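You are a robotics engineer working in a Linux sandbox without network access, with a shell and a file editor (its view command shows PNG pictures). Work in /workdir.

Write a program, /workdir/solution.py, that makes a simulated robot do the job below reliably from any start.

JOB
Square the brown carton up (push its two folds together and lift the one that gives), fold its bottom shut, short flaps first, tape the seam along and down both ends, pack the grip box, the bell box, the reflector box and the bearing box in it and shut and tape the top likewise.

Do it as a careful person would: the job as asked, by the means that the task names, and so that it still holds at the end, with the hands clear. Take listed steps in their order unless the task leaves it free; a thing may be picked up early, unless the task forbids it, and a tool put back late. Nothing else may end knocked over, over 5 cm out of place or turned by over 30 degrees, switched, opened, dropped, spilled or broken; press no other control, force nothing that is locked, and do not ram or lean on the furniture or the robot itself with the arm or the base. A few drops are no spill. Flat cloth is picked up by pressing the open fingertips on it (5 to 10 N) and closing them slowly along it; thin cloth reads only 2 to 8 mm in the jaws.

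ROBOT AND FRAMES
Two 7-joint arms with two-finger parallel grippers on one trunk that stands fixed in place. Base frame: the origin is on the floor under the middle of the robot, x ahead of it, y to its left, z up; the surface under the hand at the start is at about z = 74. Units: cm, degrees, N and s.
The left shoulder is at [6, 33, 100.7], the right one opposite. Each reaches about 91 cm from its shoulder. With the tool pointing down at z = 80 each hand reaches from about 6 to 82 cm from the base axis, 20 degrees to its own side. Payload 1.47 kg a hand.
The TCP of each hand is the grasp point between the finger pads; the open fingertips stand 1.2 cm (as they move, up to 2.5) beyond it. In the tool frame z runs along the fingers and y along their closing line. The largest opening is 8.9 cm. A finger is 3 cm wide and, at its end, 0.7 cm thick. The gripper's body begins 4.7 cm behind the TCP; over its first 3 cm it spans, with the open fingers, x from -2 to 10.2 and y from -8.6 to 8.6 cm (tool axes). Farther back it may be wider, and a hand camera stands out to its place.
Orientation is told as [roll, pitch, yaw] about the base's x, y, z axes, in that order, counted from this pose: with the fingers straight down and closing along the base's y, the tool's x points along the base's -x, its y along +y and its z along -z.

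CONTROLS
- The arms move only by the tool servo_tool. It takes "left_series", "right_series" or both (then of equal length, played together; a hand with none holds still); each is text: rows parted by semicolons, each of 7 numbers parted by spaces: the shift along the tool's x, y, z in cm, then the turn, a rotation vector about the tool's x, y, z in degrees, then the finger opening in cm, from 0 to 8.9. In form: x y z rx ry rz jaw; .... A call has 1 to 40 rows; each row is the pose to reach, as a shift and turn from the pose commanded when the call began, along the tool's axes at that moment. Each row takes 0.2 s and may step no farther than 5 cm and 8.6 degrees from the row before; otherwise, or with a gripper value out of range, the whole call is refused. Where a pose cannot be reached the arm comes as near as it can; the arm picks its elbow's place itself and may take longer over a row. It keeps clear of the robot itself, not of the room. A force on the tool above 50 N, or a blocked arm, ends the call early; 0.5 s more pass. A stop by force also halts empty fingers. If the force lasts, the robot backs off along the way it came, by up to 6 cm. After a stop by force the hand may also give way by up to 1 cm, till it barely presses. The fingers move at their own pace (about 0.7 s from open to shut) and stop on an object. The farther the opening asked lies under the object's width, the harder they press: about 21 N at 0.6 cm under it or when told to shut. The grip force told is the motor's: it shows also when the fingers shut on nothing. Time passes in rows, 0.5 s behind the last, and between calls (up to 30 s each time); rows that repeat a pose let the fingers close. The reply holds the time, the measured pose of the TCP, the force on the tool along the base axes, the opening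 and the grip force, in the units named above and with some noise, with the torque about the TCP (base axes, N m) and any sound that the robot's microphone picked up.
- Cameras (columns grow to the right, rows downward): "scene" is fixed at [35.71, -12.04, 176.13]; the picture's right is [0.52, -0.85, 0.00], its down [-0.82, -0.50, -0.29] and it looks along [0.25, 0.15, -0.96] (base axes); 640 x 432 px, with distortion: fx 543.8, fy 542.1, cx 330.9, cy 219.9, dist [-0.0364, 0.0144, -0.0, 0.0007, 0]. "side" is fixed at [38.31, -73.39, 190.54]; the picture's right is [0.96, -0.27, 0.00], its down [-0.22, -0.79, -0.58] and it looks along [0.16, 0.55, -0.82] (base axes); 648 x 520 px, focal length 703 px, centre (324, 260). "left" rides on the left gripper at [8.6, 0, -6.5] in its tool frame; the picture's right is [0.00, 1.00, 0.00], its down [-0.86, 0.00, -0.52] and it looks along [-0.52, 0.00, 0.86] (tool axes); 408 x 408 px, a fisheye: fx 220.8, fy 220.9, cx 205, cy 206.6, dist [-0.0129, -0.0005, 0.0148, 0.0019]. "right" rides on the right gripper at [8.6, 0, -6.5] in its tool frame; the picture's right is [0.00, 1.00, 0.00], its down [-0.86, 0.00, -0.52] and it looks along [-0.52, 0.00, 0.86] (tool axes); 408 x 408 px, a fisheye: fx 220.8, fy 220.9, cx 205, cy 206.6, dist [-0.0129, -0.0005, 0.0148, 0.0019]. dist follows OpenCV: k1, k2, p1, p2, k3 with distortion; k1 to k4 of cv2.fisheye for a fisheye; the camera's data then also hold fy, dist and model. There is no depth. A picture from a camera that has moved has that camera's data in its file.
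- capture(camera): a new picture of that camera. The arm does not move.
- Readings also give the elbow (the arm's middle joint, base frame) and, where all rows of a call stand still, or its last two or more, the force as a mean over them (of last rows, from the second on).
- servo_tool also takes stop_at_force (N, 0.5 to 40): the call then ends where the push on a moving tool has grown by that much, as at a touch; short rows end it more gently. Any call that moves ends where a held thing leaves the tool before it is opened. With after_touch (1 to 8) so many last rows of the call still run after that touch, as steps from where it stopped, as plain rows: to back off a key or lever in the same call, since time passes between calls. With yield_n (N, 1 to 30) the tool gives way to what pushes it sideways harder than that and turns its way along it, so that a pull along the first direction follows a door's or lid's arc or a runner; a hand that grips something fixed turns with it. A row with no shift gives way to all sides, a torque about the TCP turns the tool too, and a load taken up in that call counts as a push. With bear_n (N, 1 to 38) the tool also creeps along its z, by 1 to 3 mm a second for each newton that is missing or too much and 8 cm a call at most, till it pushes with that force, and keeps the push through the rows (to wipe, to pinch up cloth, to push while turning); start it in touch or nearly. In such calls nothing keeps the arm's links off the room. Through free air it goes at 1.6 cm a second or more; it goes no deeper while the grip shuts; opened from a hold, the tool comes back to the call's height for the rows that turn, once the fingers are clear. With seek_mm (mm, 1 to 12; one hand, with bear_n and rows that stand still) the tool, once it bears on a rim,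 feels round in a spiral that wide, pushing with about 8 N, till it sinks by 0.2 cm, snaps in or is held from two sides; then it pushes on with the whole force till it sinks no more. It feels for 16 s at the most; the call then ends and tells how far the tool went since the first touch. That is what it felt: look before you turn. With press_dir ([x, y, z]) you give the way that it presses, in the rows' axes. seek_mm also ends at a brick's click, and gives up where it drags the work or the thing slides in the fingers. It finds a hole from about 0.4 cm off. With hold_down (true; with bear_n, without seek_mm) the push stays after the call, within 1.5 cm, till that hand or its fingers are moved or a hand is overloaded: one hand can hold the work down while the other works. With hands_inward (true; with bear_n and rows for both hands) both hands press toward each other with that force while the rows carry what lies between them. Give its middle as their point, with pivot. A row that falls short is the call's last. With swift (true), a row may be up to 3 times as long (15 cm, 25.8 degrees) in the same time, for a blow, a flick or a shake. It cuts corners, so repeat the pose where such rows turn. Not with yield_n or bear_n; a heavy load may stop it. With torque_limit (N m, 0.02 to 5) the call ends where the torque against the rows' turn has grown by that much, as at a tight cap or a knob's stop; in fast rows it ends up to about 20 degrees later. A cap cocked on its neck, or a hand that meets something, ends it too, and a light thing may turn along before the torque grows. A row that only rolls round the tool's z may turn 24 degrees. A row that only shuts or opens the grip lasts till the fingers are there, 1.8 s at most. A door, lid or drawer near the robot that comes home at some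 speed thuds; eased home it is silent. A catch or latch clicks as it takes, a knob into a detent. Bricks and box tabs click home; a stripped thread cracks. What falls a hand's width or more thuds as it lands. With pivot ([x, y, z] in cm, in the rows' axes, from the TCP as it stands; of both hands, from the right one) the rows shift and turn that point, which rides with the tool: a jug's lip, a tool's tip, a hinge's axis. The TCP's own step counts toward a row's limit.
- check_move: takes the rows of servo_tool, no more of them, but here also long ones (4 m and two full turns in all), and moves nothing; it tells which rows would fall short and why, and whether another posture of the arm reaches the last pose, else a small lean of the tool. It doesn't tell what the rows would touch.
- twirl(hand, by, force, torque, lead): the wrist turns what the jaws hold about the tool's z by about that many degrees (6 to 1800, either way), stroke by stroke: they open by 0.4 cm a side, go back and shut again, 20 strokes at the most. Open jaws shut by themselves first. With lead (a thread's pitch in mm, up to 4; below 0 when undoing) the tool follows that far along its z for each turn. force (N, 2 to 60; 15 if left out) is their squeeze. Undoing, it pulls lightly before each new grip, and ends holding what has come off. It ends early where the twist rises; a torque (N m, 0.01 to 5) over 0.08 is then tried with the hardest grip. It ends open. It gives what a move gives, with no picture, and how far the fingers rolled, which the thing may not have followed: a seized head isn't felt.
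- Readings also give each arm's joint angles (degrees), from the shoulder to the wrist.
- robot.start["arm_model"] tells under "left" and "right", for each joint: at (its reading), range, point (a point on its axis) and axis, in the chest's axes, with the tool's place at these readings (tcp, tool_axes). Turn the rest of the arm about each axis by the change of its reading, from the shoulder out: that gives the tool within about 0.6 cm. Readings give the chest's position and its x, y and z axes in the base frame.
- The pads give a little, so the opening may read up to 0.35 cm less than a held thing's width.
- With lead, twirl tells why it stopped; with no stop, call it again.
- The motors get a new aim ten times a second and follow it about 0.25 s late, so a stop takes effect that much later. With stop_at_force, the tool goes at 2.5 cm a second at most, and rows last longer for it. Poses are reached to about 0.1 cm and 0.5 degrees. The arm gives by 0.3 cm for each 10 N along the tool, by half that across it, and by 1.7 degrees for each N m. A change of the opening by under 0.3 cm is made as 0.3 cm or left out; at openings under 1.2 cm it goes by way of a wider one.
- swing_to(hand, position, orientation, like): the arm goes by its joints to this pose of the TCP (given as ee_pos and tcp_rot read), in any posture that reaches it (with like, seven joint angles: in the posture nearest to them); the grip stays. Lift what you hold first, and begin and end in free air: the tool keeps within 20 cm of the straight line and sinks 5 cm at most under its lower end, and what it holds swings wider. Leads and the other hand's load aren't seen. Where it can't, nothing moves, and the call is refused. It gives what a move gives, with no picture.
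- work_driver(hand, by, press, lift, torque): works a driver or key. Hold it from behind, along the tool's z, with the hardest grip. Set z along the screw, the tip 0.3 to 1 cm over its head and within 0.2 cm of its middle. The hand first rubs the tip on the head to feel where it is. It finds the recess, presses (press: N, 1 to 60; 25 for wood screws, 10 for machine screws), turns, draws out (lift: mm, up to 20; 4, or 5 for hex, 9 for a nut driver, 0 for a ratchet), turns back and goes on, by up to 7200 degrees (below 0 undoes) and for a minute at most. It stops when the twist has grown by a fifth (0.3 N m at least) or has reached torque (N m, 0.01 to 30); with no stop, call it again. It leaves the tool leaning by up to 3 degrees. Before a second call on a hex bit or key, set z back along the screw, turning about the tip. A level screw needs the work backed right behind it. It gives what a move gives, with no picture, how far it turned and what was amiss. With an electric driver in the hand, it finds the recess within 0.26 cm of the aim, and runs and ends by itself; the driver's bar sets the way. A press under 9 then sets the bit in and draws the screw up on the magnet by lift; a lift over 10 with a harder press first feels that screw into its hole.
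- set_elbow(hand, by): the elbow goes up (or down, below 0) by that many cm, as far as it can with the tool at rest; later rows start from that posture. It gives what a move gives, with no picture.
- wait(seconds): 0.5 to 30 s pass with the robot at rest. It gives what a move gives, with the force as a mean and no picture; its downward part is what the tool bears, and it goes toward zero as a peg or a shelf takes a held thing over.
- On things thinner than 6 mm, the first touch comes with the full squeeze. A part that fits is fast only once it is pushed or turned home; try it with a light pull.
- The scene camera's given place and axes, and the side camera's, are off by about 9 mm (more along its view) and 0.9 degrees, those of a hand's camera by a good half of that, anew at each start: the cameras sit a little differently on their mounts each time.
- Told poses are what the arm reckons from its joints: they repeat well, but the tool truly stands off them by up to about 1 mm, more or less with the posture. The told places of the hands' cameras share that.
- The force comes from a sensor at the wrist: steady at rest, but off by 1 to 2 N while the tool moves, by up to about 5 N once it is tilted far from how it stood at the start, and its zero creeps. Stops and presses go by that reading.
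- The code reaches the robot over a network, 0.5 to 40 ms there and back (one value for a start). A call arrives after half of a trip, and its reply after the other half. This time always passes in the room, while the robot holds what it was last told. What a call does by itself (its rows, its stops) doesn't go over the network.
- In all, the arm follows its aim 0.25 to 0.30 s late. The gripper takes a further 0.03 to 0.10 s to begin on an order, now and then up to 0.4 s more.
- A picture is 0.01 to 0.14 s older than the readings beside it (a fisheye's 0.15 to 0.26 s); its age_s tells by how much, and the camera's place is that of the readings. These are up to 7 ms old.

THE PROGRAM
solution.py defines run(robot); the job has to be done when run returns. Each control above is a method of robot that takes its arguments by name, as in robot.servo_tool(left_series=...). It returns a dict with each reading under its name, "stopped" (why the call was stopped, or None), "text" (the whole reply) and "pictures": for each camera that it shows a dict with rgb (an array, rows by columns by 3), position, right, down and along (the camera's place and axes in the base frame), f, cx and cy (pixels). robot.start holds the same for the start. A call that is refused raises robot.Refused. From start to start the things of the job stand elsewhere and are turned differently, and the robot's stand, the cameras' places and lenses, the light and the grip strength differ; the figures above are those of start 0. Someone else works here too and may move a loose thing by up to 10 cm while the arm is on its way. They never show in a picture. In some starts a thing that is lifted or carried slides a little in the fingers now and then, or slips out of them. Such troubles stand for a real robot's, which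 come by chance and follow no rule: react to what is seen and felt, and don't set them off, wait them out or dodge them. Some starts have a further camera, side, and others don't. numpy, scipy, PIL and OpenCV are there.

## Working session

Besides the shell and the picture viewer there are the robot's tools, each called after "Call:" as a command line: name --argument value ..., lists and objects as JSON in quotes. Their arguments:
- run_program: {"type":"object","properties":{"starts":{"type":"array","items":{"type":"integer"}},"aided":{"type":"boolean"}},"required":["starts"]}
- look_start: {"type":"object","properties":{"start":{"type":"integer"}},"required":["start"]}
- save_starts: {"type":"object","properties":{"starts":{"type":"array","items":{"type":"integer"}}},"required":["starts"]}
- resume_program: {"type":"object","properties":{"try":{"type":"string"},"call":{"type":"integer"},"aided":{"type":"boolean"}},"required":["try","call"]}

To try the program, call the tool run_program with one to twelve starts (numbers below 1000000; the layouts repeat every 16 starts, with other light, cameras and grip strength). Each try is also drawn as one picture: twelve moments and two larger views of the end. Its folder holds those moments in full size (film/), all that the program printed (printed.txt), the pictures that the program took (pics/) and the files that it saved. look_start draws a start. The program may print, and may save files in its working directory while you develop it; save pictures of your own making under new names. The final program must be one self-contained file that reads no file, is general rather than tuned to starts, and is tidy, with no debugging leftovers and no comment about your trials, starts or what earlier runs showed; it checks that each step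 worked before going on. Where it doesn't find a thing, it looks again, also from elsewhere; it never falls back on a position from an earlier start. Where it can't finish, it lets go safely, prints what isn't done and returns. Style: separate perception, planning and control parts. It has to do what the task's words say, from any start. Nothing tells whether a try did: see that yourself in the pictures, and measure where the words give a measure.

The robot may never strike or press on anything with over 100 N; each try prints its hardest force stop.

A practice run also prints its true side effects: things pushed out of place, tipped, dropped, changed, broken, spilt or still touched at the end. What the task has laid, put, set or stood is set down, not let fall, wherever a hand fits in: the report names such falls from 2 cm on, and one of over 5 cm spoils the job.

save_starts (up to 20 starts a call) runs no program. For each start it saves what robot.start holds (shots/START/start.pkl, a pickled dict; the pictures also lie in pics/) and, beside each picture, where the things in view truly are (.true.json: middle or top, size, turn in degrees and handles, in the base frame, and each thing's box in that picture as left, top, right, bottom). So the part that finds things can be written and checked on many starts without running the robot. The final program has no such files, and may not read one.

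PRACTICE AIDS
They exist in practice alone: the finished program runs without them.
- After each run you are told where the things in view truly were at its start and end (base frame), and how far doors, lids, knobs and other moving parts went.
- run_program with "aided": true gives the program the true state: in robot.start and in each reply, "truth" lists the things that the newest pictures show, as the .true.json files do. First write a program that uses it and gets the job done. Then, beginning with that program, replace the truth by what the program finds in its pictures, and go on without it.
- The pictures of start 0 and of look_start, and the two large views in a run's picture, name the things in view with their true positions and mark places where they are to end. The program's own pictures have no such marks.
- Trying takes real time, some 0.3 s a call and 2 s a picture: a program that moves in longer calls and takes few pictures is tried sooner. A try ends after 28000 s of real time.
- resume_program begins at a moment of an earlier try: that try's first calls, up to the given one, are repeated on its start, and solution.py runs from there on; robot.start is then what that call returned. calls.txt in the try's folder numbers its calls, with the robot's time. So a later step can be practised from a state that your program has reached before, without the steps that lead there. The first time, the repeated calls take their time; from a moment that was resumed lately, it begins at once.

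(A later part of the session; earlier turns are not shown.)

```bash
cd /workdir; wc -l dev/src/*; cp -r dev/src dev/src_ctx9; cat dev/src/a_geo.py dev/src/b_model.py
```

```text
   117 dev/src/a_geo.py
   174 dev/src/b_model.py
   386 dev/src/c_see.py
   110 dev/src/d_kin.py
   640 dev/src/e_plan.py
   151 dev/src/f_rig.py
   100 dev/src/g_eyes.py
    96 dev/src/h_gun.py
   391 dev/src/i_job.py
    25 dev/src/s1.py
    15 dev/src/s2.py
   104 dev/src/z_dev.py
  2309 total
"""Squares up a flat carton, tapes its bottom, packs four boxes in it and tapes its top.

Parts: geometry, perception, planning, control, and the job that strings them together.
Lengths are in cm, angles in degrees and forces in N; all places are in the base frame.
"""
import contextlib
import math
import re
from collections import namedtuple

import cv2
import numpy as np
from scipy.optimize import least_squares
from scipy.spatial.transform import Rotation

# ======================================================================================
# Geometry
# ======================================================================================

X, Y, Z = np.eye(3)
HANDS = ('left', 'right')
SIDE = {'left': 1, 'right': -1}
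TOOL_DOWN = np.diag([-1.0, 1.0, -1.0])

Pose = namedtuple('Pose', 'p R jaw')


class Failed(Exception):
    """A step did not work."""


def vec(*values):
    return np.array(values, float)


def unit(v):
    return np.asarray(v, float) / np.linalg.norm(v)


def level(v):
    return np.asarray(v, float) * [1, 1, 0]


def cos(angle):
    return math.cos(math.radians(angle))


def sin(angle):
    return math.sin(math.radians(angle))


def heading(angle):
    return vec(cos(angle), sin(angle), 0)


def bearing(v):
    return math.degrees(math.atan2(v[1], v[0]))


def wrap(angle, period=360):
    return (angle + period / 2) % period - period / 2


def rot(axis, angle):
    return Rotation.from_rotvec(unit(axis) * math.radians(angle)).as_matrix()


def turn_between(start, end):
    """The rotation vector from one orientation to another, in the axes of the first."""
    return Rotation.from_matrix(start.T @ end).as_rotvec(degrees=True)


def turned(R, turn):
    return R @ Rotation.from_rotvec(turn, degrees=True).as_matrix()


def axes_from(z, x):
    """Right-handed axes with this z, and x as near to the given one as it can be."""
    z = unit(z)
    x = unit(x - z * (x @ z))
    return np.column_stack([x, np.cross(z, x), z])


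def shifted(pose, shift):
    return pose._replace(p=pose.p + shift)


def steps(start, end, size):
    """Even steps from start (left out) to end, none larger than size."""
    return np.linspace(start, end, max(1, math.ceil(abs(end - start) / size)) + 1)[1:]


def span(a, b, stride, twist):
    """How many steps of this length and this turn lie between two poses."""
    return max(np.linalg.norm(b.p - a.p) / stride, np.linalg.norm(turn_between(a.R, b.R)) / twist)


def thinned(poses, stride, twist):
    """The first pose, the last, and between them those that are about a step apart."""
    kept = [poses[0]]
    for pose, following in zip(poses[1:], poses[2:]):
        if span(kept[-1], following, stride, twist) > 1:
            kept.append(pose)
    return kept + [poses[-1]]


def between(start, poses, stride, twist):
    """Poses along straight lines through the given ones; a dict of lists, in step for all hands."""
    rows = {hand: [] for hand in poses}
    for goals in zip(*poses.values()):
        ends = {hand: (rows[hand][-1] if rows[hand] else start[hand], goal) for hand, goal in zip(poses, goals)}
        count = max(1, *(math.ceil(span(a, b, stride, twist)) for a, b in ends.values()))
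        for hand, (a, b) in ends.items():
            turn = turn_between(a.R, b.R)
            rows[hand] += [Pose(a.p + k * (b.p - a.p), turned(a.R, k * turn), b.jaw)
                           for k in np.arange(1, count + 1) / count]
    return rows


# ======================================================================================
# Geometry: the things, as sets of blocks
# ======================================================================================

TABLE = 74.0
CARD = 0.35
LONG, SHORT = 20.0, 14.0
LONG_HINGE, SHORT_HINGE = 4.85, 4.45
FLAP = 7.0
FOLD = (LONG + SHORT) / 2

Block = namedtuple('Block', 'centre axes half')
Tint = namedtuple('Tint', 'hue spread saturation')


class Spot(namedtuple('Spot', 'x y yaw')):
    """Where a thing lies on the table; its own frame has its origin on the floor under it."""

    @property
    def centre(self):
        return vec(self.x, self.y, 0)

    def point(self, local):
        return self.centre + local @ rot(Z, self.yaw).T

    def pose(self, local):
        return Pose(self.point(local.p), rot(Z, self.yaw) @ local.R, local.jaw)

    def facing(self, yaw, period=180):
        """The same spot of a symmetric thing, with the yaw that is nearest to the given one."""
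        return self._replace(yaw=yaw + wrap(self.yaw - yaw, period))

    def toward(self, other, share):
        return Spot(*(np.add(self, share * np.subtract(other, self))))

    def apart(self, other):
        """How far points 10 cm from the middle of a thing move from this spot to the other."""
        return np.linalg.norm(self.centre - other.centre) + 10 * abs(math.radians(self.yaw - other.yaw))


def block(centre, x, y, half):
    return Block(centre, np.column_stack([x, y, np.cross(x, y)]), vec(*half))


def carton_blocks(corner, upper=(0, 0, 0, 0), lower=(0, 0, 0, 0)):
    """The carton as a tube along z with its long walls along x, one corner opened to the given angle.

    upper and lower are the angles of the flaps at its two ends, going round from the short wall at +x.
    """
    slant = vec(-cos(corner), sin(corner), 0) * SHORT
    corners = [k * LONG / 2 * X + m * slant / 2 for k, m in ((1, -1), (1, 1), (-1, 1), (-1, -1))]
    blocks = []
    for i, start in enumerate(corners):
        wall = corners[(i + 1) % 4] - start
        along, length = unit(wall), np.linalg.norm(wall)
        out = np.cross(along, Z)
        middle = start + wall / 2 + out * CARD / 2
        hinge = LONG_HINGE if i % 2 else SHORT_HINGE
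        blocks.append(block(middle, along, Z, (length / 2, hinge, CARD / 2)))
        for up, angle in ((Z, upper[i]), (-Z, lower[i])):
            way = up * cos(angle) - out * sin(angle)
            blocks.append(block(middle + up * hinge + way * FLAP / 2, along, way,
                                (length / 2 - 0.25, FLAP / 2, CARD / 2)))
    return blocks


def placed(blocks, R, shift):
    return [Block(R @ b.centre + shift, R @ b.axes, b.half) for b in blocks]


def rest_height(blocks, R):
    """How high the blocks' origin is when they rest on the table, turned by R."""
    return TABLE - min(R[2] @ b.centre - np.abs(R[2] @ b.axes) @ b.half for b in blocks)


def rectangle(length, width, count=9):
    """Points on the table round a rectangle about the origin."""
    ks = np.linspace(-0.5, 0.5, count)
    return np.array([(length * i, width * j, TABLE) for i in ks for j in ks if 0.5 in (abs(i), abs(j))])


class Carton(namedtuple('Carton', 'x y yaw corner right_flap left_flap short_flaps lower_flaps attitude')):
    """The carton as it rests on the table: its spot, the angles of its corner and flaps, and which way up it is.

    The two long flaps and the short flaps named are those at its upper end.
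    """

    @property
    def spot(self):
        return Spot(*self[:3])

    @property
    def middle(self):
        return wall_middle(self.lower_flaps > 0)

    @property
    def is_flared(self):
        return self.lower_flaps > 0 and self.short_flaps == 0 and max(self.left_flap, self.right_flap) < -45

    def at(self, spot):
        return self._replace(**spot._asdict())

    def facing(self, yaw):
        """The same carton, with its frame turned end for end if that brings it nearer to this yaw."""
        turned_round = self._replace(right_flap=self.left_flap, left_flap=self.right_flap)
        return (self if abs(wrap(self.yaw - yaw)) < 90 else turned_round).at(self.spot.facing(yaw))

    def with_flaps(self, short, long):
        return self._replace(short_flaps=short, right_flap=long, left_flap=long)

    def blocks(self):
        upper = self.short_flaps, self.right_flap, self.short_flaps, self.left_flap
        blocks, R = carton_blocks(self.corner, upper, (self.lower_flaps,) * 4), rot(Z, self.yaw) @ self.attitude
        return placed(blocks, R, vec(self.x, self.y, rest_height(blocks, R)))

    def shape(self, *values):
        """Its blocks with other values in its first fields."""
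        return Carton(*values, *self[len(values):]).blocks()


LYING, STANDING, ON_END = rot(X, 90), np.eye(3), rot(-Y, 90)
FLAT_CARTON = Carton(0, 0, 90, 2, 0, 0, 0, 0, LYING)


def wall_middle(closed_below):
    """The height of the walls' middle for a carton that stands on its shut bottom or on its open flaps."""
    return TABLE + LONG_HINGE + (CARD / 2 + 0.1 if closed_below else FLAP + 0.05)


def top_of(middle):
    """The height of the shut flaps over walls with this middle."""
    return middle + LONG_HINGE + 0.25


def box_blocks(x, y, yaw, *size, floor):
    return [Block(vec(x, y, floor + size[2] / 2), rot(Z, yaw), vec(*size) / 2)]


def gap_beside(thing, points):
    """How near the points come to an upright block, seen from above."""
    return (np.abs((points - thing.centre) @ thing.axes) - thing.half)[:, :2].max(1).min()


def gun_blocks(x, y, yaw):
    """The red parts of the tape gun as it lies on its side: the handle, about x, y, and the hub of the roll."""
    handle = [block(vec(0.6, 0, 2.9), X, Y, (6.5, 1.1, 1.2))]
    hub = [block(HUB - 0.2 * Z, heading(a), heading(a + 90), (HUB_RADIUS, HUB_RADIUS / 5, 0.2))
           for a in np.arange(8) * 22.5]
    return placed(handle + hub, rot(Z, yaw), vec(x, y, TABLE))


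HUB, HUB_RADIUS, ROLL_RADIUS = vec(13.0, 2.6, 5.2), 3.7, 5.35
ROLLER, ROLLER_RADIUS = vec(23.1, -3.3, 2.9), 1.2
HANDLE_WIDTH, GUN_HEIGHT = 2.2, 5.8
GUN_DISCS = [(x, 0, 1.4) for x in range(-5, 8, 2)] + [(*HUB[:2], ROLL_RADIUS), (7.5, 3, 1.8), (20, -1.2, 2),
                                                      (*ROLLER[:2], 1.5)]

CARTON_TINT = Tint(31, 5, (0.27, 0.6))
GUN_TINT, GLARING_GUN_TINT = Tint(3, 11, (0.35, 1.0)), Tint(3, 11, (0.12, 1.0))


class Box(namedtuple('Box', 'name size tint')):
    def attitudes(self):
        """Its length, width and height as it stands, and then as it lies on its other faces."""
        return list(dict.fromkeys((*np.delete(self.size, up), self.size[up]) for up in (2, 1, 0)))


BOXES = (Box('grip box', vec(10.4, 4.8, 3.0), Tint(123, 28, (0.17, 1.0))),
         Box('bell box', vec(5.4, 5.4, 4.0), Tint(214, 14, (0.25, 1.0))),
         Box('reflector box', vec(6.6, 4.4, 2.6), Tint(25, 7, (0.5, 1.0))),
         Box('bearing box', vec(4.6, 4.6, 3.0), Tint(48, 8, (0.42, 1.0))))
TRAY, TRAY_FLOOR, CARTON_FLOOR = vec(28, 21), TABLE + 0.4, TABLE + 2 * CARD
```

```bash
cd /workdir; cat dev/src/e_plan.py
```

```text
# ======================================================================================
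# Planning: the hands' paths for each step
# ======================================================================================
# A plan maps the names of its stages to the poses of each hand in that stage. It is drawn up in the frame
# of the thing that is worked on. A carton's x runs along its long walls, to the end that the left hand takes.

def finger_length(jaw):
    """How far the fingertips stand beyond the TCP."""
    return math.sqrt(5.5 ** 2 - (jaw / 2 - 0.85) ** 2) - 2.95


def hand_points(jaw):
    """Points on the outside of a hand, in its tool frame."""
    tip, half = finger_length(jaw), jaw / 2
    link = [np.interp(jaw, (0, 5, 8.9), values) for values in ((5.1, 7.2, 8.4), (-3.7, -5.1, -6.8))]
    side = [(x, half + y, tip + z) for x in (-1.5, 1.5) for y, z in ((0.7, 0), (1.3, -1.2), (1.3, -4.3))]
    side += [(-0.8, *link), (0.8, *link), (-2, 4.7, -4.7), (3.3, 4.7, -4.7), (-3.2, 4.5, -12), (3.7, 4.5, -12),
             (-5.6, 1.6, -8), (-5.6, 1.6, -10), (-5.6, 1.6, -12), (9.3, 1.3, -6.5), (11, 1.3, -8.3), (-3, 3, -18),
             (3, 3, -18), (-4, 4, -25), (4, 4, -25)]
    return np.vstack([side, np.multiply(side, [1, -1, 1])])


def touching(point, normal, R, jaw=0.0):
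    """The pose in which the fingertips, centred over point, just touch the plane with that normal."""
    stand_off = 1.5 * abs(R[:, 0] @ normal) + (jaw / 2 + 0.65) * abs(R[:, 1] @ normal)
    return Pose(point + stand_off * normal - finger_length(jaw) * R[:, 2], R, jaw)


def leaning(toward, lean, camera):
    """Tool axes with the fingers down, the wrist leaning toward one side and the camera on another."""
    return axes_from(-Z * cos(lean) - toward * sin(lean), camera)


def tipped(pose, toward, angle):
    """The pose with its wrist tipped toward a side, about the pads."""
    R = rot(np.cross(Z, toward), angle) @ pose.R
    return Pose(pose.p + 1.5 * (pose.R[:, 2] - R[:, 2]), R, pose.jaw)


def both(pose_of, values):
    """A stage with pose_of(hand, *value) for each hand and value."""
    return {hand: [pose_of(hand, *value) for value in values] for hand in HANDS}


def one(hand, **stages):
    """A plan for one hand."""
    return {name: {hand: poses} for name, poses in stages.items()}


def plan_at(spot, plan):
    return {name: {hand: [spot.pose(pose) for pose in poses] for hand, poses in stage.items()}
            for name, stage in plan.items()}


def paths_of(*plans):
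    paths = {}
    for plan in plans:
        for stage in plan.values():
            for hand, poses in stage.items():
                paths.setdefault(hand, []).extend(poses)
    return paths


def offset(stage, shifts):
    return {hand: [shifted(pose, shifts[hand]) for pose in poses] for hand, poses in stage.items()}


def slide_plans(start, goal):
    """Two fingertips press on the flat carton and slide it from one spot to another (in the base frame)."""
    def plan(lean):
        def pose(hand, share, up):
            toward = heading(180 - 25 * SIDE[hand])
            point = start.toward(goal, share).point(vec(10 * SIDE[hand], 0, TABLE + 2 * CARD + up))
            return touching(point, Z, leaning(toward, lean, -toward))

        return {'over': both(pose, [(0, 11)]), 'near': both(pose, [(0, 1.5)]), 'press': both(pose, [(0, 0)]),
                'slide': both(pose, [(k, 0) for k in np.linspace(0, 1, 13)]), 'away': both(pose, [(1, 9)])}

    return [plan(lean) for lean in (10, 22, 34)]


def stop_pose(fold, corner, push=0.0):
    """The left fingers as a stop at the carton's low fold; they lean away as the wall rises."""
    lean = np.interp(corner, (30, 95), (9, 45))
    R = leaning(X, lean, -Y)
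    edge = vec(fold + CARD * sin(min(corner, 90)) - push, 0, TABLE + np.interp(corner, (10, 30), (0, 0.12)) + 1.3 * sin(lean))
    return Pose(edge + 0.65 * (X * cos(lean) - Z * sin(lean)) - finger_length(0) * R[:, 2], R, 0.0)


def high_fold(fold, corner):
    return vec(fold - LONG - SHORT * cos(corner) - CARD * sin(corner), 0, TABLE + CARD + SHORT * sin(corner))


def lift_pose(fold, corner, push=0.0):
    """The right fingers against the fold that rises."""
    R = leaning(-X, 4, -Y)
    edge = high_fold(fold, corner) + X * (push + 1.3 * min(cos(corner), 0)) - Z * np.interp(corner, (2, 40), (0.65, 1.3))
    return Pose(edge - 0.65 * X - finger_length(0) * R[:, 2], R, 0.0)


def cradle_pose(fold, corner, down=0.0, inward=0.0):
    """The right fingers astride the fold that rises, so that they can take it on past square."""
    jaw, lean = 5.0, np.interp(corner, (100, 150), (25, 8))
    R = leaning(-X, lean, -Y)
    over = jaw / cos(lean) if corner < 90 - lean else jaw * (cos(lean) + sin(lean) * cos(corner) / sin(corner))
    tip = high_fold(fold, corner) + X * (max(over, 3.0) + inward) + Z * (CARD - down)
    return Pose(tip - jaw / 2 * (X * cos(lean) + Z * sin(lean)) - finger_length(jaw) * R[:, 2], R, jaw)


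OPENING_SHIFT = 11.0


def opening_plan(squeeze=1.8):
    """Pushes the flat carton's folds together and lifts the right one, while both move to the right."""
    def pose(hand, corner, push, up=0.0):
        fold = FOLD - OPENING_SHIFT * (1 - cos(min(corner, 90)))
        return shifted((stop_pose if hand == 'left' else lift_pose)(fold, corner, push), up * Z)

    def arc(corners):
        return both(pose, [(c, np.interp(c, (8, 15, 25, 70), (squeeze, 0.6, 0.2, 0))) for c in corners])

    back = [lift_pose(FOLD - OPENING_SHIFT, corner) for corner in steps(100, 30, 7)]
    return {'over': both(pose, [(2, -0.9, 11)]), 'near': both(pose, [(2, -0.9, 2)]), 'down': both(pose, [(2, -0.9)]),
            'push': both(pose, [(2, 1.0)]), 'give': arc([*steps(2, 20, 0.75), *steps(20, 44, 4)]),
            'undo': both(pose, [(corner, 0.6) for corner in steps(44, 2, 4)]), 'raise': arc(steps(44, 100, 4)),
            'ease': {'right': back},
            'away': {'left': [shifted(pose('left', 100, -2), 10 * Z)], 'right': [shifted(back[-1], 9 * Z - 2 * X)]}}


def overbend_plan(fold, corner):
    """Bends the half open carton well past square, so that it springs back to square."""
    def pose(hand, angle):
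        down = np.interp(angle, (50, 95, 110, 135), (0, 0.5, 0.5, 0.3))
        return stop_pose(fold, angle) if hand == 'left' else cradle_pose(fold, angle, down)

    def beside(gap, up):
        return {'left': [shifted(stop_pose(fold, corner, -gap), up * Z)],
                'right': [cradle_pose(fold, corner, -up, -gap)]}

    last = cradle_pose(fold, 88, -0.2)
    return {'over': beside(1.5, 10), 'near': beside(1.5, 3), 'down': beside(1, 0),
            'raise': both(pose, [(c,) for c in [corner, *steps(corner, 95, 4)]]),
            'leave': {'left': [shifted(pose('left', 95), shift) for shift in (vec(3, 0, 2), vec(9, 0, 16))]},
            'bend': {'right': [pose('right', c) for c in steps(95, 136, 4)]},
            'ease': {'right': [cradle_pose(fold, c, -0.2) for c in steps(132, 88, 4)]},
            'away': {'right': [shifted(last, 8 * Z - 4 * X)]}}


def tumble_plans(blocks, attitude, out, half, grasp, firsts, cameras):
    """For each hand, its plans to squeeze the carton and turn it a quarter round about the line between the hands.

    out is the left wall's normal and grasp a point of the carton on that line. A hand stands tilt degrees
    off the line, at first toward the direction that lies first degrees round from straight up.
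    """
    def plan(hand, tilt, first, camera):
        def pose(share, gap, up):
            normal, lean, turn = out * SIDE[hand], rot(out, first + share * 90) @ Z, rot(out, share * 90) @ attitude
            R = axes_from(-normal * cos(tilt) - lean * sin(tilt), camera * lean)
            tips = (rest_height(blocks, turn) + up) * Z + turn @ grasp + normal * (half + gap)
            return Pose(tips - finger_length(5) * R[:, 2] - 1.5 * camera * R[:, 0], R, 5.0)

        return one(hand, over=[pose(0, 3, 10)], near=[pose(0, 2, 0)], squeeze=[pose(0, -0.6, 0)],
                   turn=[pose(share, -0.6, 1.0) for share in np.linspace(0, 1, 19)],
                   lower=[pose(1, -0.6, 0)], loose=[pose(1, 2, 0)], away=[pose(1, 4, 10)])

    return [[plan(hand, tilt, first, camera) for tilt in (35, 45) for first in firsts for camera in cameras[hand]]
            for hand in HANDS]


def stand_up_plans():
    cameras = dict.fromkeys(HANDS, [-1])
    return tumble_plans(carton_blocks(90), LYING, X, LONG / 2 + CARD, 0 * Z, (-45, -57, -66), cameras)


def flip_plans(attitude):
    """A quarter turn for the carton with one end shut; on its way, its open end points to the robot."""
    grasp, cameras = -2.2 * Z * (attitude is ON_END), {'left': [-1, 1], 'right': [-1]}
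    return tumble_plans(carton_blocks(90, (90,) * 4), attitude, -Y, SHORT / 2 + CARD, grasp, (-50, -62, -72), cameras)


def flap_pose(hinge, out, R, angle, radius=4.8, gap=0.0, inside=False):
    """Closed fingertips on a flap that has turned inward by angle about its hinge."""
    normal = (out * cos(angle) + Z * sin(angle)) * (-1 if inside else 1)
    return touching(hinge + (Z * cos(angle) - out * sin(angle)) * radius + normal * (CARD / 2 + gap), normal, R)


def folding_plan(pose, start, end, back):
    """Both hands take their flaps from start to end and let them come back; pose(hand, angle, radius, gap)."""
    ease = both(pose, [(angle,) for angle in steps(end, back, 8)])
    return {'over': both(pose, [(start, 11, 2.5)]), 'near': both(pose, [(start, 4.8, 1.8)]),
            'fold': both(pose, [(angle,) for angle in steps(start - 15, end, 5)]), 'ease': ease,
            'away': {hand: [shifted(poses[-1], 8 * Z)] for hand, poses in ease.items()}}


def short_flap_plans(middle):
    """Bends the short flaps far in, so that they rest level. The first plan is for a carton that stands
    crosswise; in the others the right hand reaches over it to the far flap."""
    def plan(leans, twists, aside):
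        def pose(hand, angle, *more):
            out = X * SIDE[hand]
            R = leaning(out, np.interp(angle, (0, 90, 150), leans[hand]), rot(Z, twists[hand]) @ out)
            R = rot(X, aside * SIDE[hand]) @ R
            return flap_pose(out * (LONG + CARD) / 2 + Z * (middle + SHORT_HINGE), out, R, angle, *more)
        return folding_plan(pose, 0, 151, 70)

    return [plan(dict.fromkeys(HANDS, (20, 25, 20)), dict.fromkeys(HANDS, 0), 0),
            *[plan({'left': (25, 32, 22), 'right': leans}, {'left': 30, 'right': 0}, 8)
              for leans in ((-12, 0, 0), (-22, -5, -5), (-32, -10, -10))]]


def long_hinge(hand, middle):
    out = -Y * SIDE[hand]
    return out * (SHORT + CARD) / 2 + Z * (middle + LONG_HINGE), out


def long_flap_plans(middle, start):
    def plan(toward):
        def pose(hand, *more):
            hinge, out = long_hinge(hand, middle)
            return flap_pose(hinge, out, axes_from(-Z - 0.9 * out - toward[hand] * X, -X), *more)
        return folding_plan(pose, start, 95, 35)

    return [plan({'left': left, 'right': right}) for left, right in ((0, 0), (0.45, 0), (0.3, 0.3))]


def flare_plans(middle):
    """Bends the long flaps outward, which gives a hand room inside the carton."""
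    def plan(toward):
        def pose(hand, angle, radius=5.5, gap=0.0):
            hinge, out = long_hinge(hand, middle)
            return flap_pose(hinge, out, axes_from(-Z - 0.5 * out - toward[hand] * X, -X), angle, radius, gap, True)
        ease = both(pose, [(angle,) for angle in steps(-105, -35, 8)])
        return {'over': both(pose, [(0, 11, 1.6)]), 'near': both(pose, [(0, 5.5, 2.3)]),
                'fold': both(pose, [(angle,) for angle in steps(20, -105, 5)]), 'ease': ease,
                'away': {hand: [shifted(poses[-1], 8 * Z)] for hand, poses in ease.items()}}

    return [plan({'left': left, 'right': right}) for left, right in ((0, 0), (0.4, 0), (0.3, 0.3))]


def pinch_pose(middle, up=0.0, jaw=0.0):
    """The right hand's grip on the upright long flap on its side."""
    return Pose(vec(0, (SHORT + CARD) / 2, middle + LONG_HINGE + FLAP - 1.4 + up), axes_from(-Z, -X), jaw)


def pinch_plan(middle, way):
    """Takes the standing carton by a flap along these spots (in the base frame)."""
    return one('right', over=[way[0].pose(pinch_pose(middle, 7, 4.5))], down=[way[0].pose(pinch_pose(middle, 0, 4.5))],
               slide=[spot.pose(pinch_pose(middle)) for spot in way],
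               away=[way[-1].pose(pinch_pose(middle, up, 4.5)) for up in (0, 7)])


def hold_plans(top, along, bearings):
    """The left hand's open fingertips press both long flaps flat; its wrist leans toward one of the bearings."""
    def plan(toward):
        R = leaning(toward, 48, -toward)
        over, near, press = (touching(vec(along, 0, top + up), Z, R, 6.0) for up in (11, 5.5, -1.7))
        return one('left', over=[over], near=[near], press=[press],
                   away=[shifted(near, toward * 3 - 2 * Y), shifted(over, toward * 3 - 10 * Y)])

    return [plan(heading(angle)) for angle in bearings]


def first_hold_plans(top):
    return hold_plans(top, 4.5, (-25, 0, -45, 20))


def second_hold_plans(top):
    return hold_plans(top, -3.0, (-65, -45, -85))


# The right hand takes the gun by the front of its handle and at a slant, which gives the pads most leverage.
GRASP = Pose(vec(4.6, 0, 3.1), axes_from(-Z, X) @ rot(Y, 25), 0.0)
GUN_POINTS = np.array([(x + r * cos(a), y + r * sin(a), z) for x, y, r in ((*HUB[:2], ROLL_RADIUS), (*ROLLER[:2], 1.2))
                       for a in range(0, 360, 45) for z in (0, GUN_HEIGHT)])
FIRST_PITCH, LAST_PITCHES = 72, (28, 34, 40)
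HELD_GUN = (GUN_POINTS - GRASP.p) @ GRASP.R


def holding(axes, point, place):
    """The hand's pose when the gun has these axes and this point of it is at that place."""
    return Pose(place + axes @ (GRASP.p - point), axes @ GRASP.R, 0.0)


def slipped(pose, slip):
    """The hand's pose that makes up for the gun's slip: its shift and its pitch, in its own axes."""
    wanted = pose.R @ GRASP.R.T
    axes = wanted @ rot(Y, -slip[3])
    return Pose(pose.p - wanted @ GRASP.p + axes @ (GRASP.p - slip[:3]), axes @ GRASP.R, pose.jaw)


def rolling_axes(pitch):
    """The gun's axes as it is drawn along x, its handle leading and pitch degrees up."""
    return axes_from(Y, -X * cos(pitch) - Z * sin(pitch))


def gun_plans():
    """Takes the gun and tips it up about the rim of its roller; held flat, it would twist out of the pads."""
    def plan(swivel, share):
        turn = turn_between(np.eye(3), rot(Z, 180 + swivel) @ rolling_axes(35))
        foot, tipping = level(ROLLER), []
        for k in np.linspace(0, share, 17):
            axes = turned(np.eye(3), k * turn)
            rise = ROLLER_RADIUS * math.hypot(*axes[2, :2]) - 0.2 * (k > 0)
            tipping.append(holding(axes, foot, foot + Z * (TABLE + rise)))
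        grasp = tipping[0]._replace(jaw=5.0)
        return one('right', over=[shifted(grasp, -16 * grasp.R[:, 2])], near=[shifted(grasp, -5 * grasp.R[:, 2])],
                   down=[grasp], tip=tipping, away=[shifted(tipping[-1], 9 * Z - 3 * X)])
< truncated lines 310-377 >
...pose(box_pose(box, tilt, TRAY_FLOOR, box.size[1] + 1.7)), toward, lean)
    near, over = shifted(down, 3.5 * Z), tipped(shifted(down, 19 * Z), toward, 12)
    return one('left', over=[over], near=[near], down=[down], lift=[pose._replace(jaw=0.0) for pose in (near, over)])


def put_plan(box, tilt, roll, place):
    """Sets a box down at a place in the carton; the wrist rolls toward the robot, and leans more higher up."""
    def pose(up, jaw=0.0):
        return tipped(place.pose(box_pose(box, tilt, CARTON_FLOOR + up, jaw)), X, roll)

    loose = box.size[1] + 0.9
    above = tipped(pose(18.5), X - Y, 14)
    return one('left', above=[above], inside=[pose(6.5)], set=[pose(box.size[1] / 2 * sin(abs(roll)))],
               rise=[pose(3.2, loose)], away=[pose(6.5, loose), above._replace(jaw=loose)])


def room_inside(poses):
    """How near a hand comes to the walls of the open carton and to its flaps, the long ones flared."""
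    points = swept(poses)
    above = points[:, 2] - wall_middle(True) - LONG_HINGE
    beside = SHORT / 2 - np.abs(points[:, 1])
    beside = np.maximum(np.maximum(beside, beside * cos(FLARE) + above * sin(FLARE)), above - FLAP * cos(FLARE))
    return min(beside.min(), np.maximum(LONG / 2 - np.abs(points[:, 0]), above - FLAP).min())


def push_plans(thing, home):
    """Closed fingers push a box, given as its block, along the carton's floor to its home.

    The wrist leans toward the robot, more or less, and rolls as far aside as gives the hand most room.
    """
    def plan(lean, roll):
        def pose(x, up):
            R = rot(Y, max(0, lean * (1 - x / 4))) @ leaning(-Y, roll, Y)
            return Pose(vec(x, across, CARTON_FLOOR + 0.55 * height + up) - finger_length(0) * R[:, 2], R, 0.0)

        over = tipped(pose(0, 18), X - Y, 10)
        return one('left', over=[over], near=[pose(0, 7), pose(behind, 3)], down=[pose(behind, 0)],
                   push=[pose(end, 0)], away=[pose(end - 2 * way, 0.5), pose(0, 5), over])

    way, (start, across, _), height = np.sign(home), thing.centre, 2 * thing.half[2]
    half = np.abs(thing.axes[0]) @ thing.half
    behind, end = start - way * (half + 1.9), home - way * half - (1.25 if way > 0 else -0.6)
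    return [max((plan(lean, roll) for roll in range(0, 31, 2)),
                key=lambda plan: room_inside(plan['down']['left'] + plan['push']['left'])) for lean in (6, 9, 13)]


def free_places(box, packed):
    """Places to set a box down in the carton beside the packed blocks, each after its cost."""
    def cost(place):
        points = np.vstack([place.point(body), place.point(fingers), place._replace(x=slot.home or place.x).point(body)])
        gap = min([(SHORT - length) / 2 - abs(place.y)] + [gap_beside(thing, points) for thing in packed])
        return 4 * math.exp(-gap / 0.3) + min(abs(place.y - slot.across), 3) + abs(place.x - slot.set_at[0]) / 2

    slot, (length, width, _) = SLOTS[box.name], box.size
    body, fingers = rectangle(length, width), rectangle(3, width + 3.2)
    places = [min((Spot(x, y, 90) for y in np.arange(-28, 29) * 0.15), key=cost) for x in slot.set_at]
    return [(cost(place), place) for place in places]


def put_choices(box, tilt, places):
    """The ways to put a box in with the hand at this tilt, each after its cost."""
    def tightness(plan):
        jaw = plan['rise']['left'][0].jaw
        room = room_inside([plan[name]['left'][0]._replace(jaw=jaw) for name in ('set', 'rise', 'inside')])
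        return 4 * math.exp(-room / 0.5)

    for roll in (-5, 0, 8):
        plans = [put_plan(box, tilt, roll, place) for _, place in places]
        costs = [cost + tightness(plan) for (cost, _), plan in zip(places, plans)]
        if min(costs) < 9:
            yield min(costs) + tilt / 60 + abs(roll) / 10, plans[np.argmin(costs)]


def inside_view():
    """The left hand's camera looks straight down into the carton."""
    return view_pose(vec(1, -1, CARTON_FLOOR + 29), vec(0, 0, CARTON_FLOOR), Y)


# ======================================================================================
# Planning: where to work, and which way
# ======================================================================================

HERE = Spot(0, 0, 0)
SHUT_SIZE, FLARED_SIZE = vec(LONG + 0.7, SHORT + 0.7, 20), vec(LONG + 0.7, SHORT + 0.7 + 2 * FLAP * sin(FLARE), 14)


def swept(poses, held=None):
    """Points on a hand at these poses, and on what it carries (given in its tool frame)."""
    return np.vstack([pose.p + part @ pose.R.T for pose in poses for part in (hand_points(pose.jaw), held)
                      if part is not None])


def key_poses(plan, hand, leave_out=()):
    return [pose for name, stage in plan.items() if name not in leave_out
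            for poses in [stage.get(hand, [])] for pose in poses[:0:-4] + poses[:1]]


def berth(points, size, spots):
    """The cost of the points' nearness to a carton of this size, for each of its spots."""
    spots, points = np.atleast_2d(spots), points[points[:, 2] < TABLE + size[2] + 1]
    local = (points[:, :2] @ [1, 1j] - spots[:, :2] @ [[1], [1j]]) * np.exp(-1j * np.radians(spots[:, 2:]))
    apart = np.maximum(np.abs(local.real) - size[0] / 2, np.abs(local.imag) - size[1] / 2).min(1, initial=5)
    return 10 * np.exp(-np.maximum(apart, -3) / 0.7)


class Planner:
    """Weighs plans by the arms' reach and by how near they come to other things."""

    def __init__(self, models, bench):
        self.models, self.bench = models, bench

    def crowding(self, points, spots, ignore=()):
        return 20 * np.exp(-self.bench.clearance(points, spots, ignore) / 0.7)

    def overhang(self, points, spots):
        reach = (np.exp(1j * np.radians(spots[:, 2:])) * (points[:, :2] @ [1, 1j])).real.min(1)
        return np.exp(np.minimum(self.bench.edge - spots[:, 0] - reach, 9))

    def cost(self, plan, spots, held=None, ignore=()):
        """The plan's cost at each of the spots; high over the work, a hand may fall a little short."""
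        spots = np.atleast_2d(np.asarray(spots, float))
        turns = Rotation.from_euler('z', spots[:, 2:], degrees=True).as_matrix()
        total = np.zeros(len(spots))

        def spare(hand, poses):
            places, pointing = (np.einsum('nij,mj->nmi', turns, part)
                                for part in ([pose.p for pose in poses], [pose.R[:, 2] for pose in poses]))
            return self.models[hand].spare(places + level(spots)[:, None], pointing).min(1)

        for hand in paths_of(plan):
            poses, working = key_poses(plan, hand), key_poses(plan, hand, ('over', 'away'))
            reach = np.minimum(spare(hand, working), spare(hand, poses) + 3)
            total += 6 * np.exp(-np.maximum(reach, -12) / 1.2) + self.crowding(swept(poses, held), spots, ignore)
        return total

    def least(self, plans, spots, **more):
        """The cost of the best of the plans at each spot; the earlier ones are preferred."""
        return np.min([self.cost(plan, spots, **more) + 0.1 * i for i, plan in enumerate(plans)], 0)

    def cheapest(self, costs, plans_of):
        """The number of the cheapest option, counting the joints' strain over its plans in the base frame."""
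        best, least = None, 100
        for i in np.argsort(costs)[:30]:
            if costs[i] < least:
                strain = sum(self.models[hand].posture(path)[1] for hand, path in paths_of(*plans_of(i)).items())
                if strain < 40 and costs[i] + strain < least:
                    best, least = i, costs[i] + strain
        print('  costs', np.round(costs, 1) if len(costs) < 14 else '', 'chose', best, round(least, 1))  #DEV
        if best is None:
            raise Failed('it is out of reach')
        return best

    def rank(self, plans, spot, then=(), **more):
        """The number of the best of the plans at a spot, with those that the hands follow after it."""
        costs = [self.cost(plan, spot, **more)[0] + 0.1 * i for i, plan in enumerate(plans)]
        return self.cheapest(costs, lambda i: (plan_at(spot, plans[i]), *then))

    def choose(self, plans, spot, **more):
        """The best of the plans, in the base frame."""
        return plan_at(spot, plans[self.rank(plans, spot, **more)])

    def _search(self, cost, low, high):
        """The spot of least cost within these bounds, by ever finer grids."""
        best, half = np.add(low, high) / 2, np.subtract(high, low) / 2
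        for count in (13, 7, 5):
            grid = np.stack(np.meshgrid(*[np.linspace(-1, 1, count)] * 3), -1).reshape(-1, 3)
            spots = np.clip(best + grid * half, low, high)
            best, half = spots[cost(spots).argmin()], half * 2 / (count - 1)
        return Spot(*best)

    def opening_spot(self, flat):
        """Where the flat carton is best squared, stood up and has its short flaps folded."""
        fold = FOLD - OPENING_SHIFT
        outline = rectangle(2 * FOLD, 2 * (LONG_HINGE + FLAP))
        opening, overbend = opening_plan(), overbend_plan(fold, 30)
        steps_there = [*stand_up_plans(), short_flap_plans(wall_middle(False))[:1]]

        def cost(spots):
            tube = spots + [(fold - LONG / 2) * heading(yaw) for yaw in spots[:, 2]]
            parts = [self.cost(opening, spots), self.cost(overbend, spots), 
                     *[self.least(plans, tube) for plans in steps_there], self.overhang(rectangle(LONG + 2, SHORT + 2), tube),
                     self.crowding(outline, spots),
                     np.max([self.crowding(outline, flat + k * (spots - flat)) for k in (0.25, 0.5, 0.75)], 0) / 4,
                     np.array([flat.apart(Spot(*spot)) for spot in spots]) / 10]
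            self.parts = parts  #DEV
            return sum(parts)

        best = self._search(cost, (self.bench.edge + 7, flat.y - 12, 70), (self.bench.edge + 25, flat.y + 12, 130))
        stay, move = cost(np.array([flat, best]))
        print('opening spot', np.round([flat, best], 1).tolist(), np.round(self.parts, 1).T.tolist())  #DEV
        return flat if stay < move + 1.5 else best

    def work_spot(self, near, spots_of):
        """Where the carton is best taped, turned over and packed, with the other things at their spots."""
        middles = wall_middle(False), wall_middle(True)
        steps_there = [*flip_plans(STANDING), *flip_plans(ON_END), flare_plans(middles[1]), short_flap_plans(middles[1]),
                       long_flap_plans(middles[0], 0), long_flap_plans(middles[1], -FLARE),
                       first_hold_plans(top_of(middles[0])), second_hold_plans(top_of(middles[0]))]
        tapes = [tape_plans(top_of(middle)) for middle in middles]
        pushes = [push_plans(*box_blocks(slot.set_at[0], slot.across, 90, *box.size, floor=0), slot.home)
                  for box in BOXES for slot in [SLOTS[box.name]] if slot.home]

        def cost(spots):
            parts = [self.least(plans, spots) for plans in steps_there]
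            parts += [self.least(plans, spots, held=HELD_GUN, ignore=['tape gun']) for plans in tapes]
            parts += [np.min([costs for costs, _ in self._takings(spots_of['tape gun'], spots)], 0)]
            parts += [np.min([costs for costs, *_ in self._packings(box, spots_of[box.name], (), spots)], 0)
                      for box in BOXES]
            parts += [self.least(plans, spots, ignore=self.bench.layers) for plans in pushes]
            parts += [self.overhang(rectangle(LONG + 3, SHORT + 3), spots),
                      self.crowding(rectangle(LONG + 4, SHORT + 1), spots)]
            self.parts = parts  #DEV
            return sum(parts)

        best = self._search(cost, (self.bench.edge + 9, near.y - 14, 175), (self.bench.edge + 27, near.y + 16, 223))
        cost(np.array([best])); print('work spot', np.round(best, 1), np.round(self.parts, 1).T.tolist())  #DEV
        return best

    def _takings(self, spot, cartons):
        """The ways to take the gun from its spot, each after its costs for these spots of the carton."""
        for i, plan in enumerate(plan_at(spot, plan) for plan in gun_plans()):
            yield (self.cost(plan, HERE, HELD_GUN, ['tape gun']) + 0.1 * i
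                   + berth(swept(key_poses(plan, 'right'), HELD_GUN), SHUT_SIZE, cartons)), plan

    def taking(self, spot, carton, then):
        """The best plan to take the gun from its spot, with the plan that the hand follows after it."""
        costs, plans = zip(*self._takings(spot, carton.spot))
        return plans[self.cheapest(np.ravel(costs), lambda i: (plans[i], then))]

    def _picks(self, box, tilt, spot, cartons):
        """The ways to pick a box up at this tilt, each after its costs for these spots of the carton."""
        toward = level(self.models['left'].shoulder - spot.centre)
        for turn in range(0, 360, 90 if box.size[0] == box.size[1] else 180):
            plans = [pick_plan(box, tilt, spot._replace(yaw=spot.yaw + turn), toward, lean) for lean in (0, 6, 12)]
            costs = [self.cost(plan, HERE, ignore=['tray', box.name])[0] + 0.7 * i for i, plan in enumerate(plans)]
            plan = plans[np.argmin(costs)]
            yield min(costs) + berth(swept(key_poses(plan, 'left')), FLARED_SIZE, cartons), plan

    def _packings(self, box, spot, packed, cartons):
        """The pairs of plans to pick a box up and put it in, each after its costs for these spots of the carton."""
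        places = free_places(box, packed)
        for tilt in range(0, 29, 4):
            puts = [(room + self.cost(plan, cartons, ignore=self.bench.layers), plan)
                    for room, plan in put_choices(box, tilt, places)]
            for picking, pick in self._picks(box, tilt, spot, cartons) if puts else ():
                yield from ((picking + putting, pick, put) for putting, put in puts)

    def packing(self, box, spot, packed, carton):
        """The best plans to pick a box up (in the base frame) and to put it in (in the carton's)."""
        options = list(self._packings(box, spot, packed, carton.spot))
        if not options:
            raise Failed('there is no room for it')
        best = self.cheapest([costs[0] for costs, *_ in options],
                             lambda i: (options[i][1], plan_at(carton.spot, options[i][2])))
        return options[best][1:]

    def way(self, start, goal):
        """Spots by which the standing carton is slid and turned from start to goal, clear of other things."""
        shares = np.linspace(0, 1, 16)
        ways = [np.array([Spot(*start.toward(goal, k ** late)[:2], start.toward(goal, k).yaw) for k in shares])
                + np.sin(np.pi * shares)[:, None] * [0, aside, 0] for late in (1, 3, 0.4) for aside in (0, -3, 3)]
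        outline = rectangle(LONG + 1, SHORT + 1)
        costs = [(self.crowding(outline, way) + self.overhang(outline, way)).sum() + 0.2 * i for i, way in enumerate(ways)]
        return [Spot(*spot) for spot in ways[np.argmin(costs)]]
```

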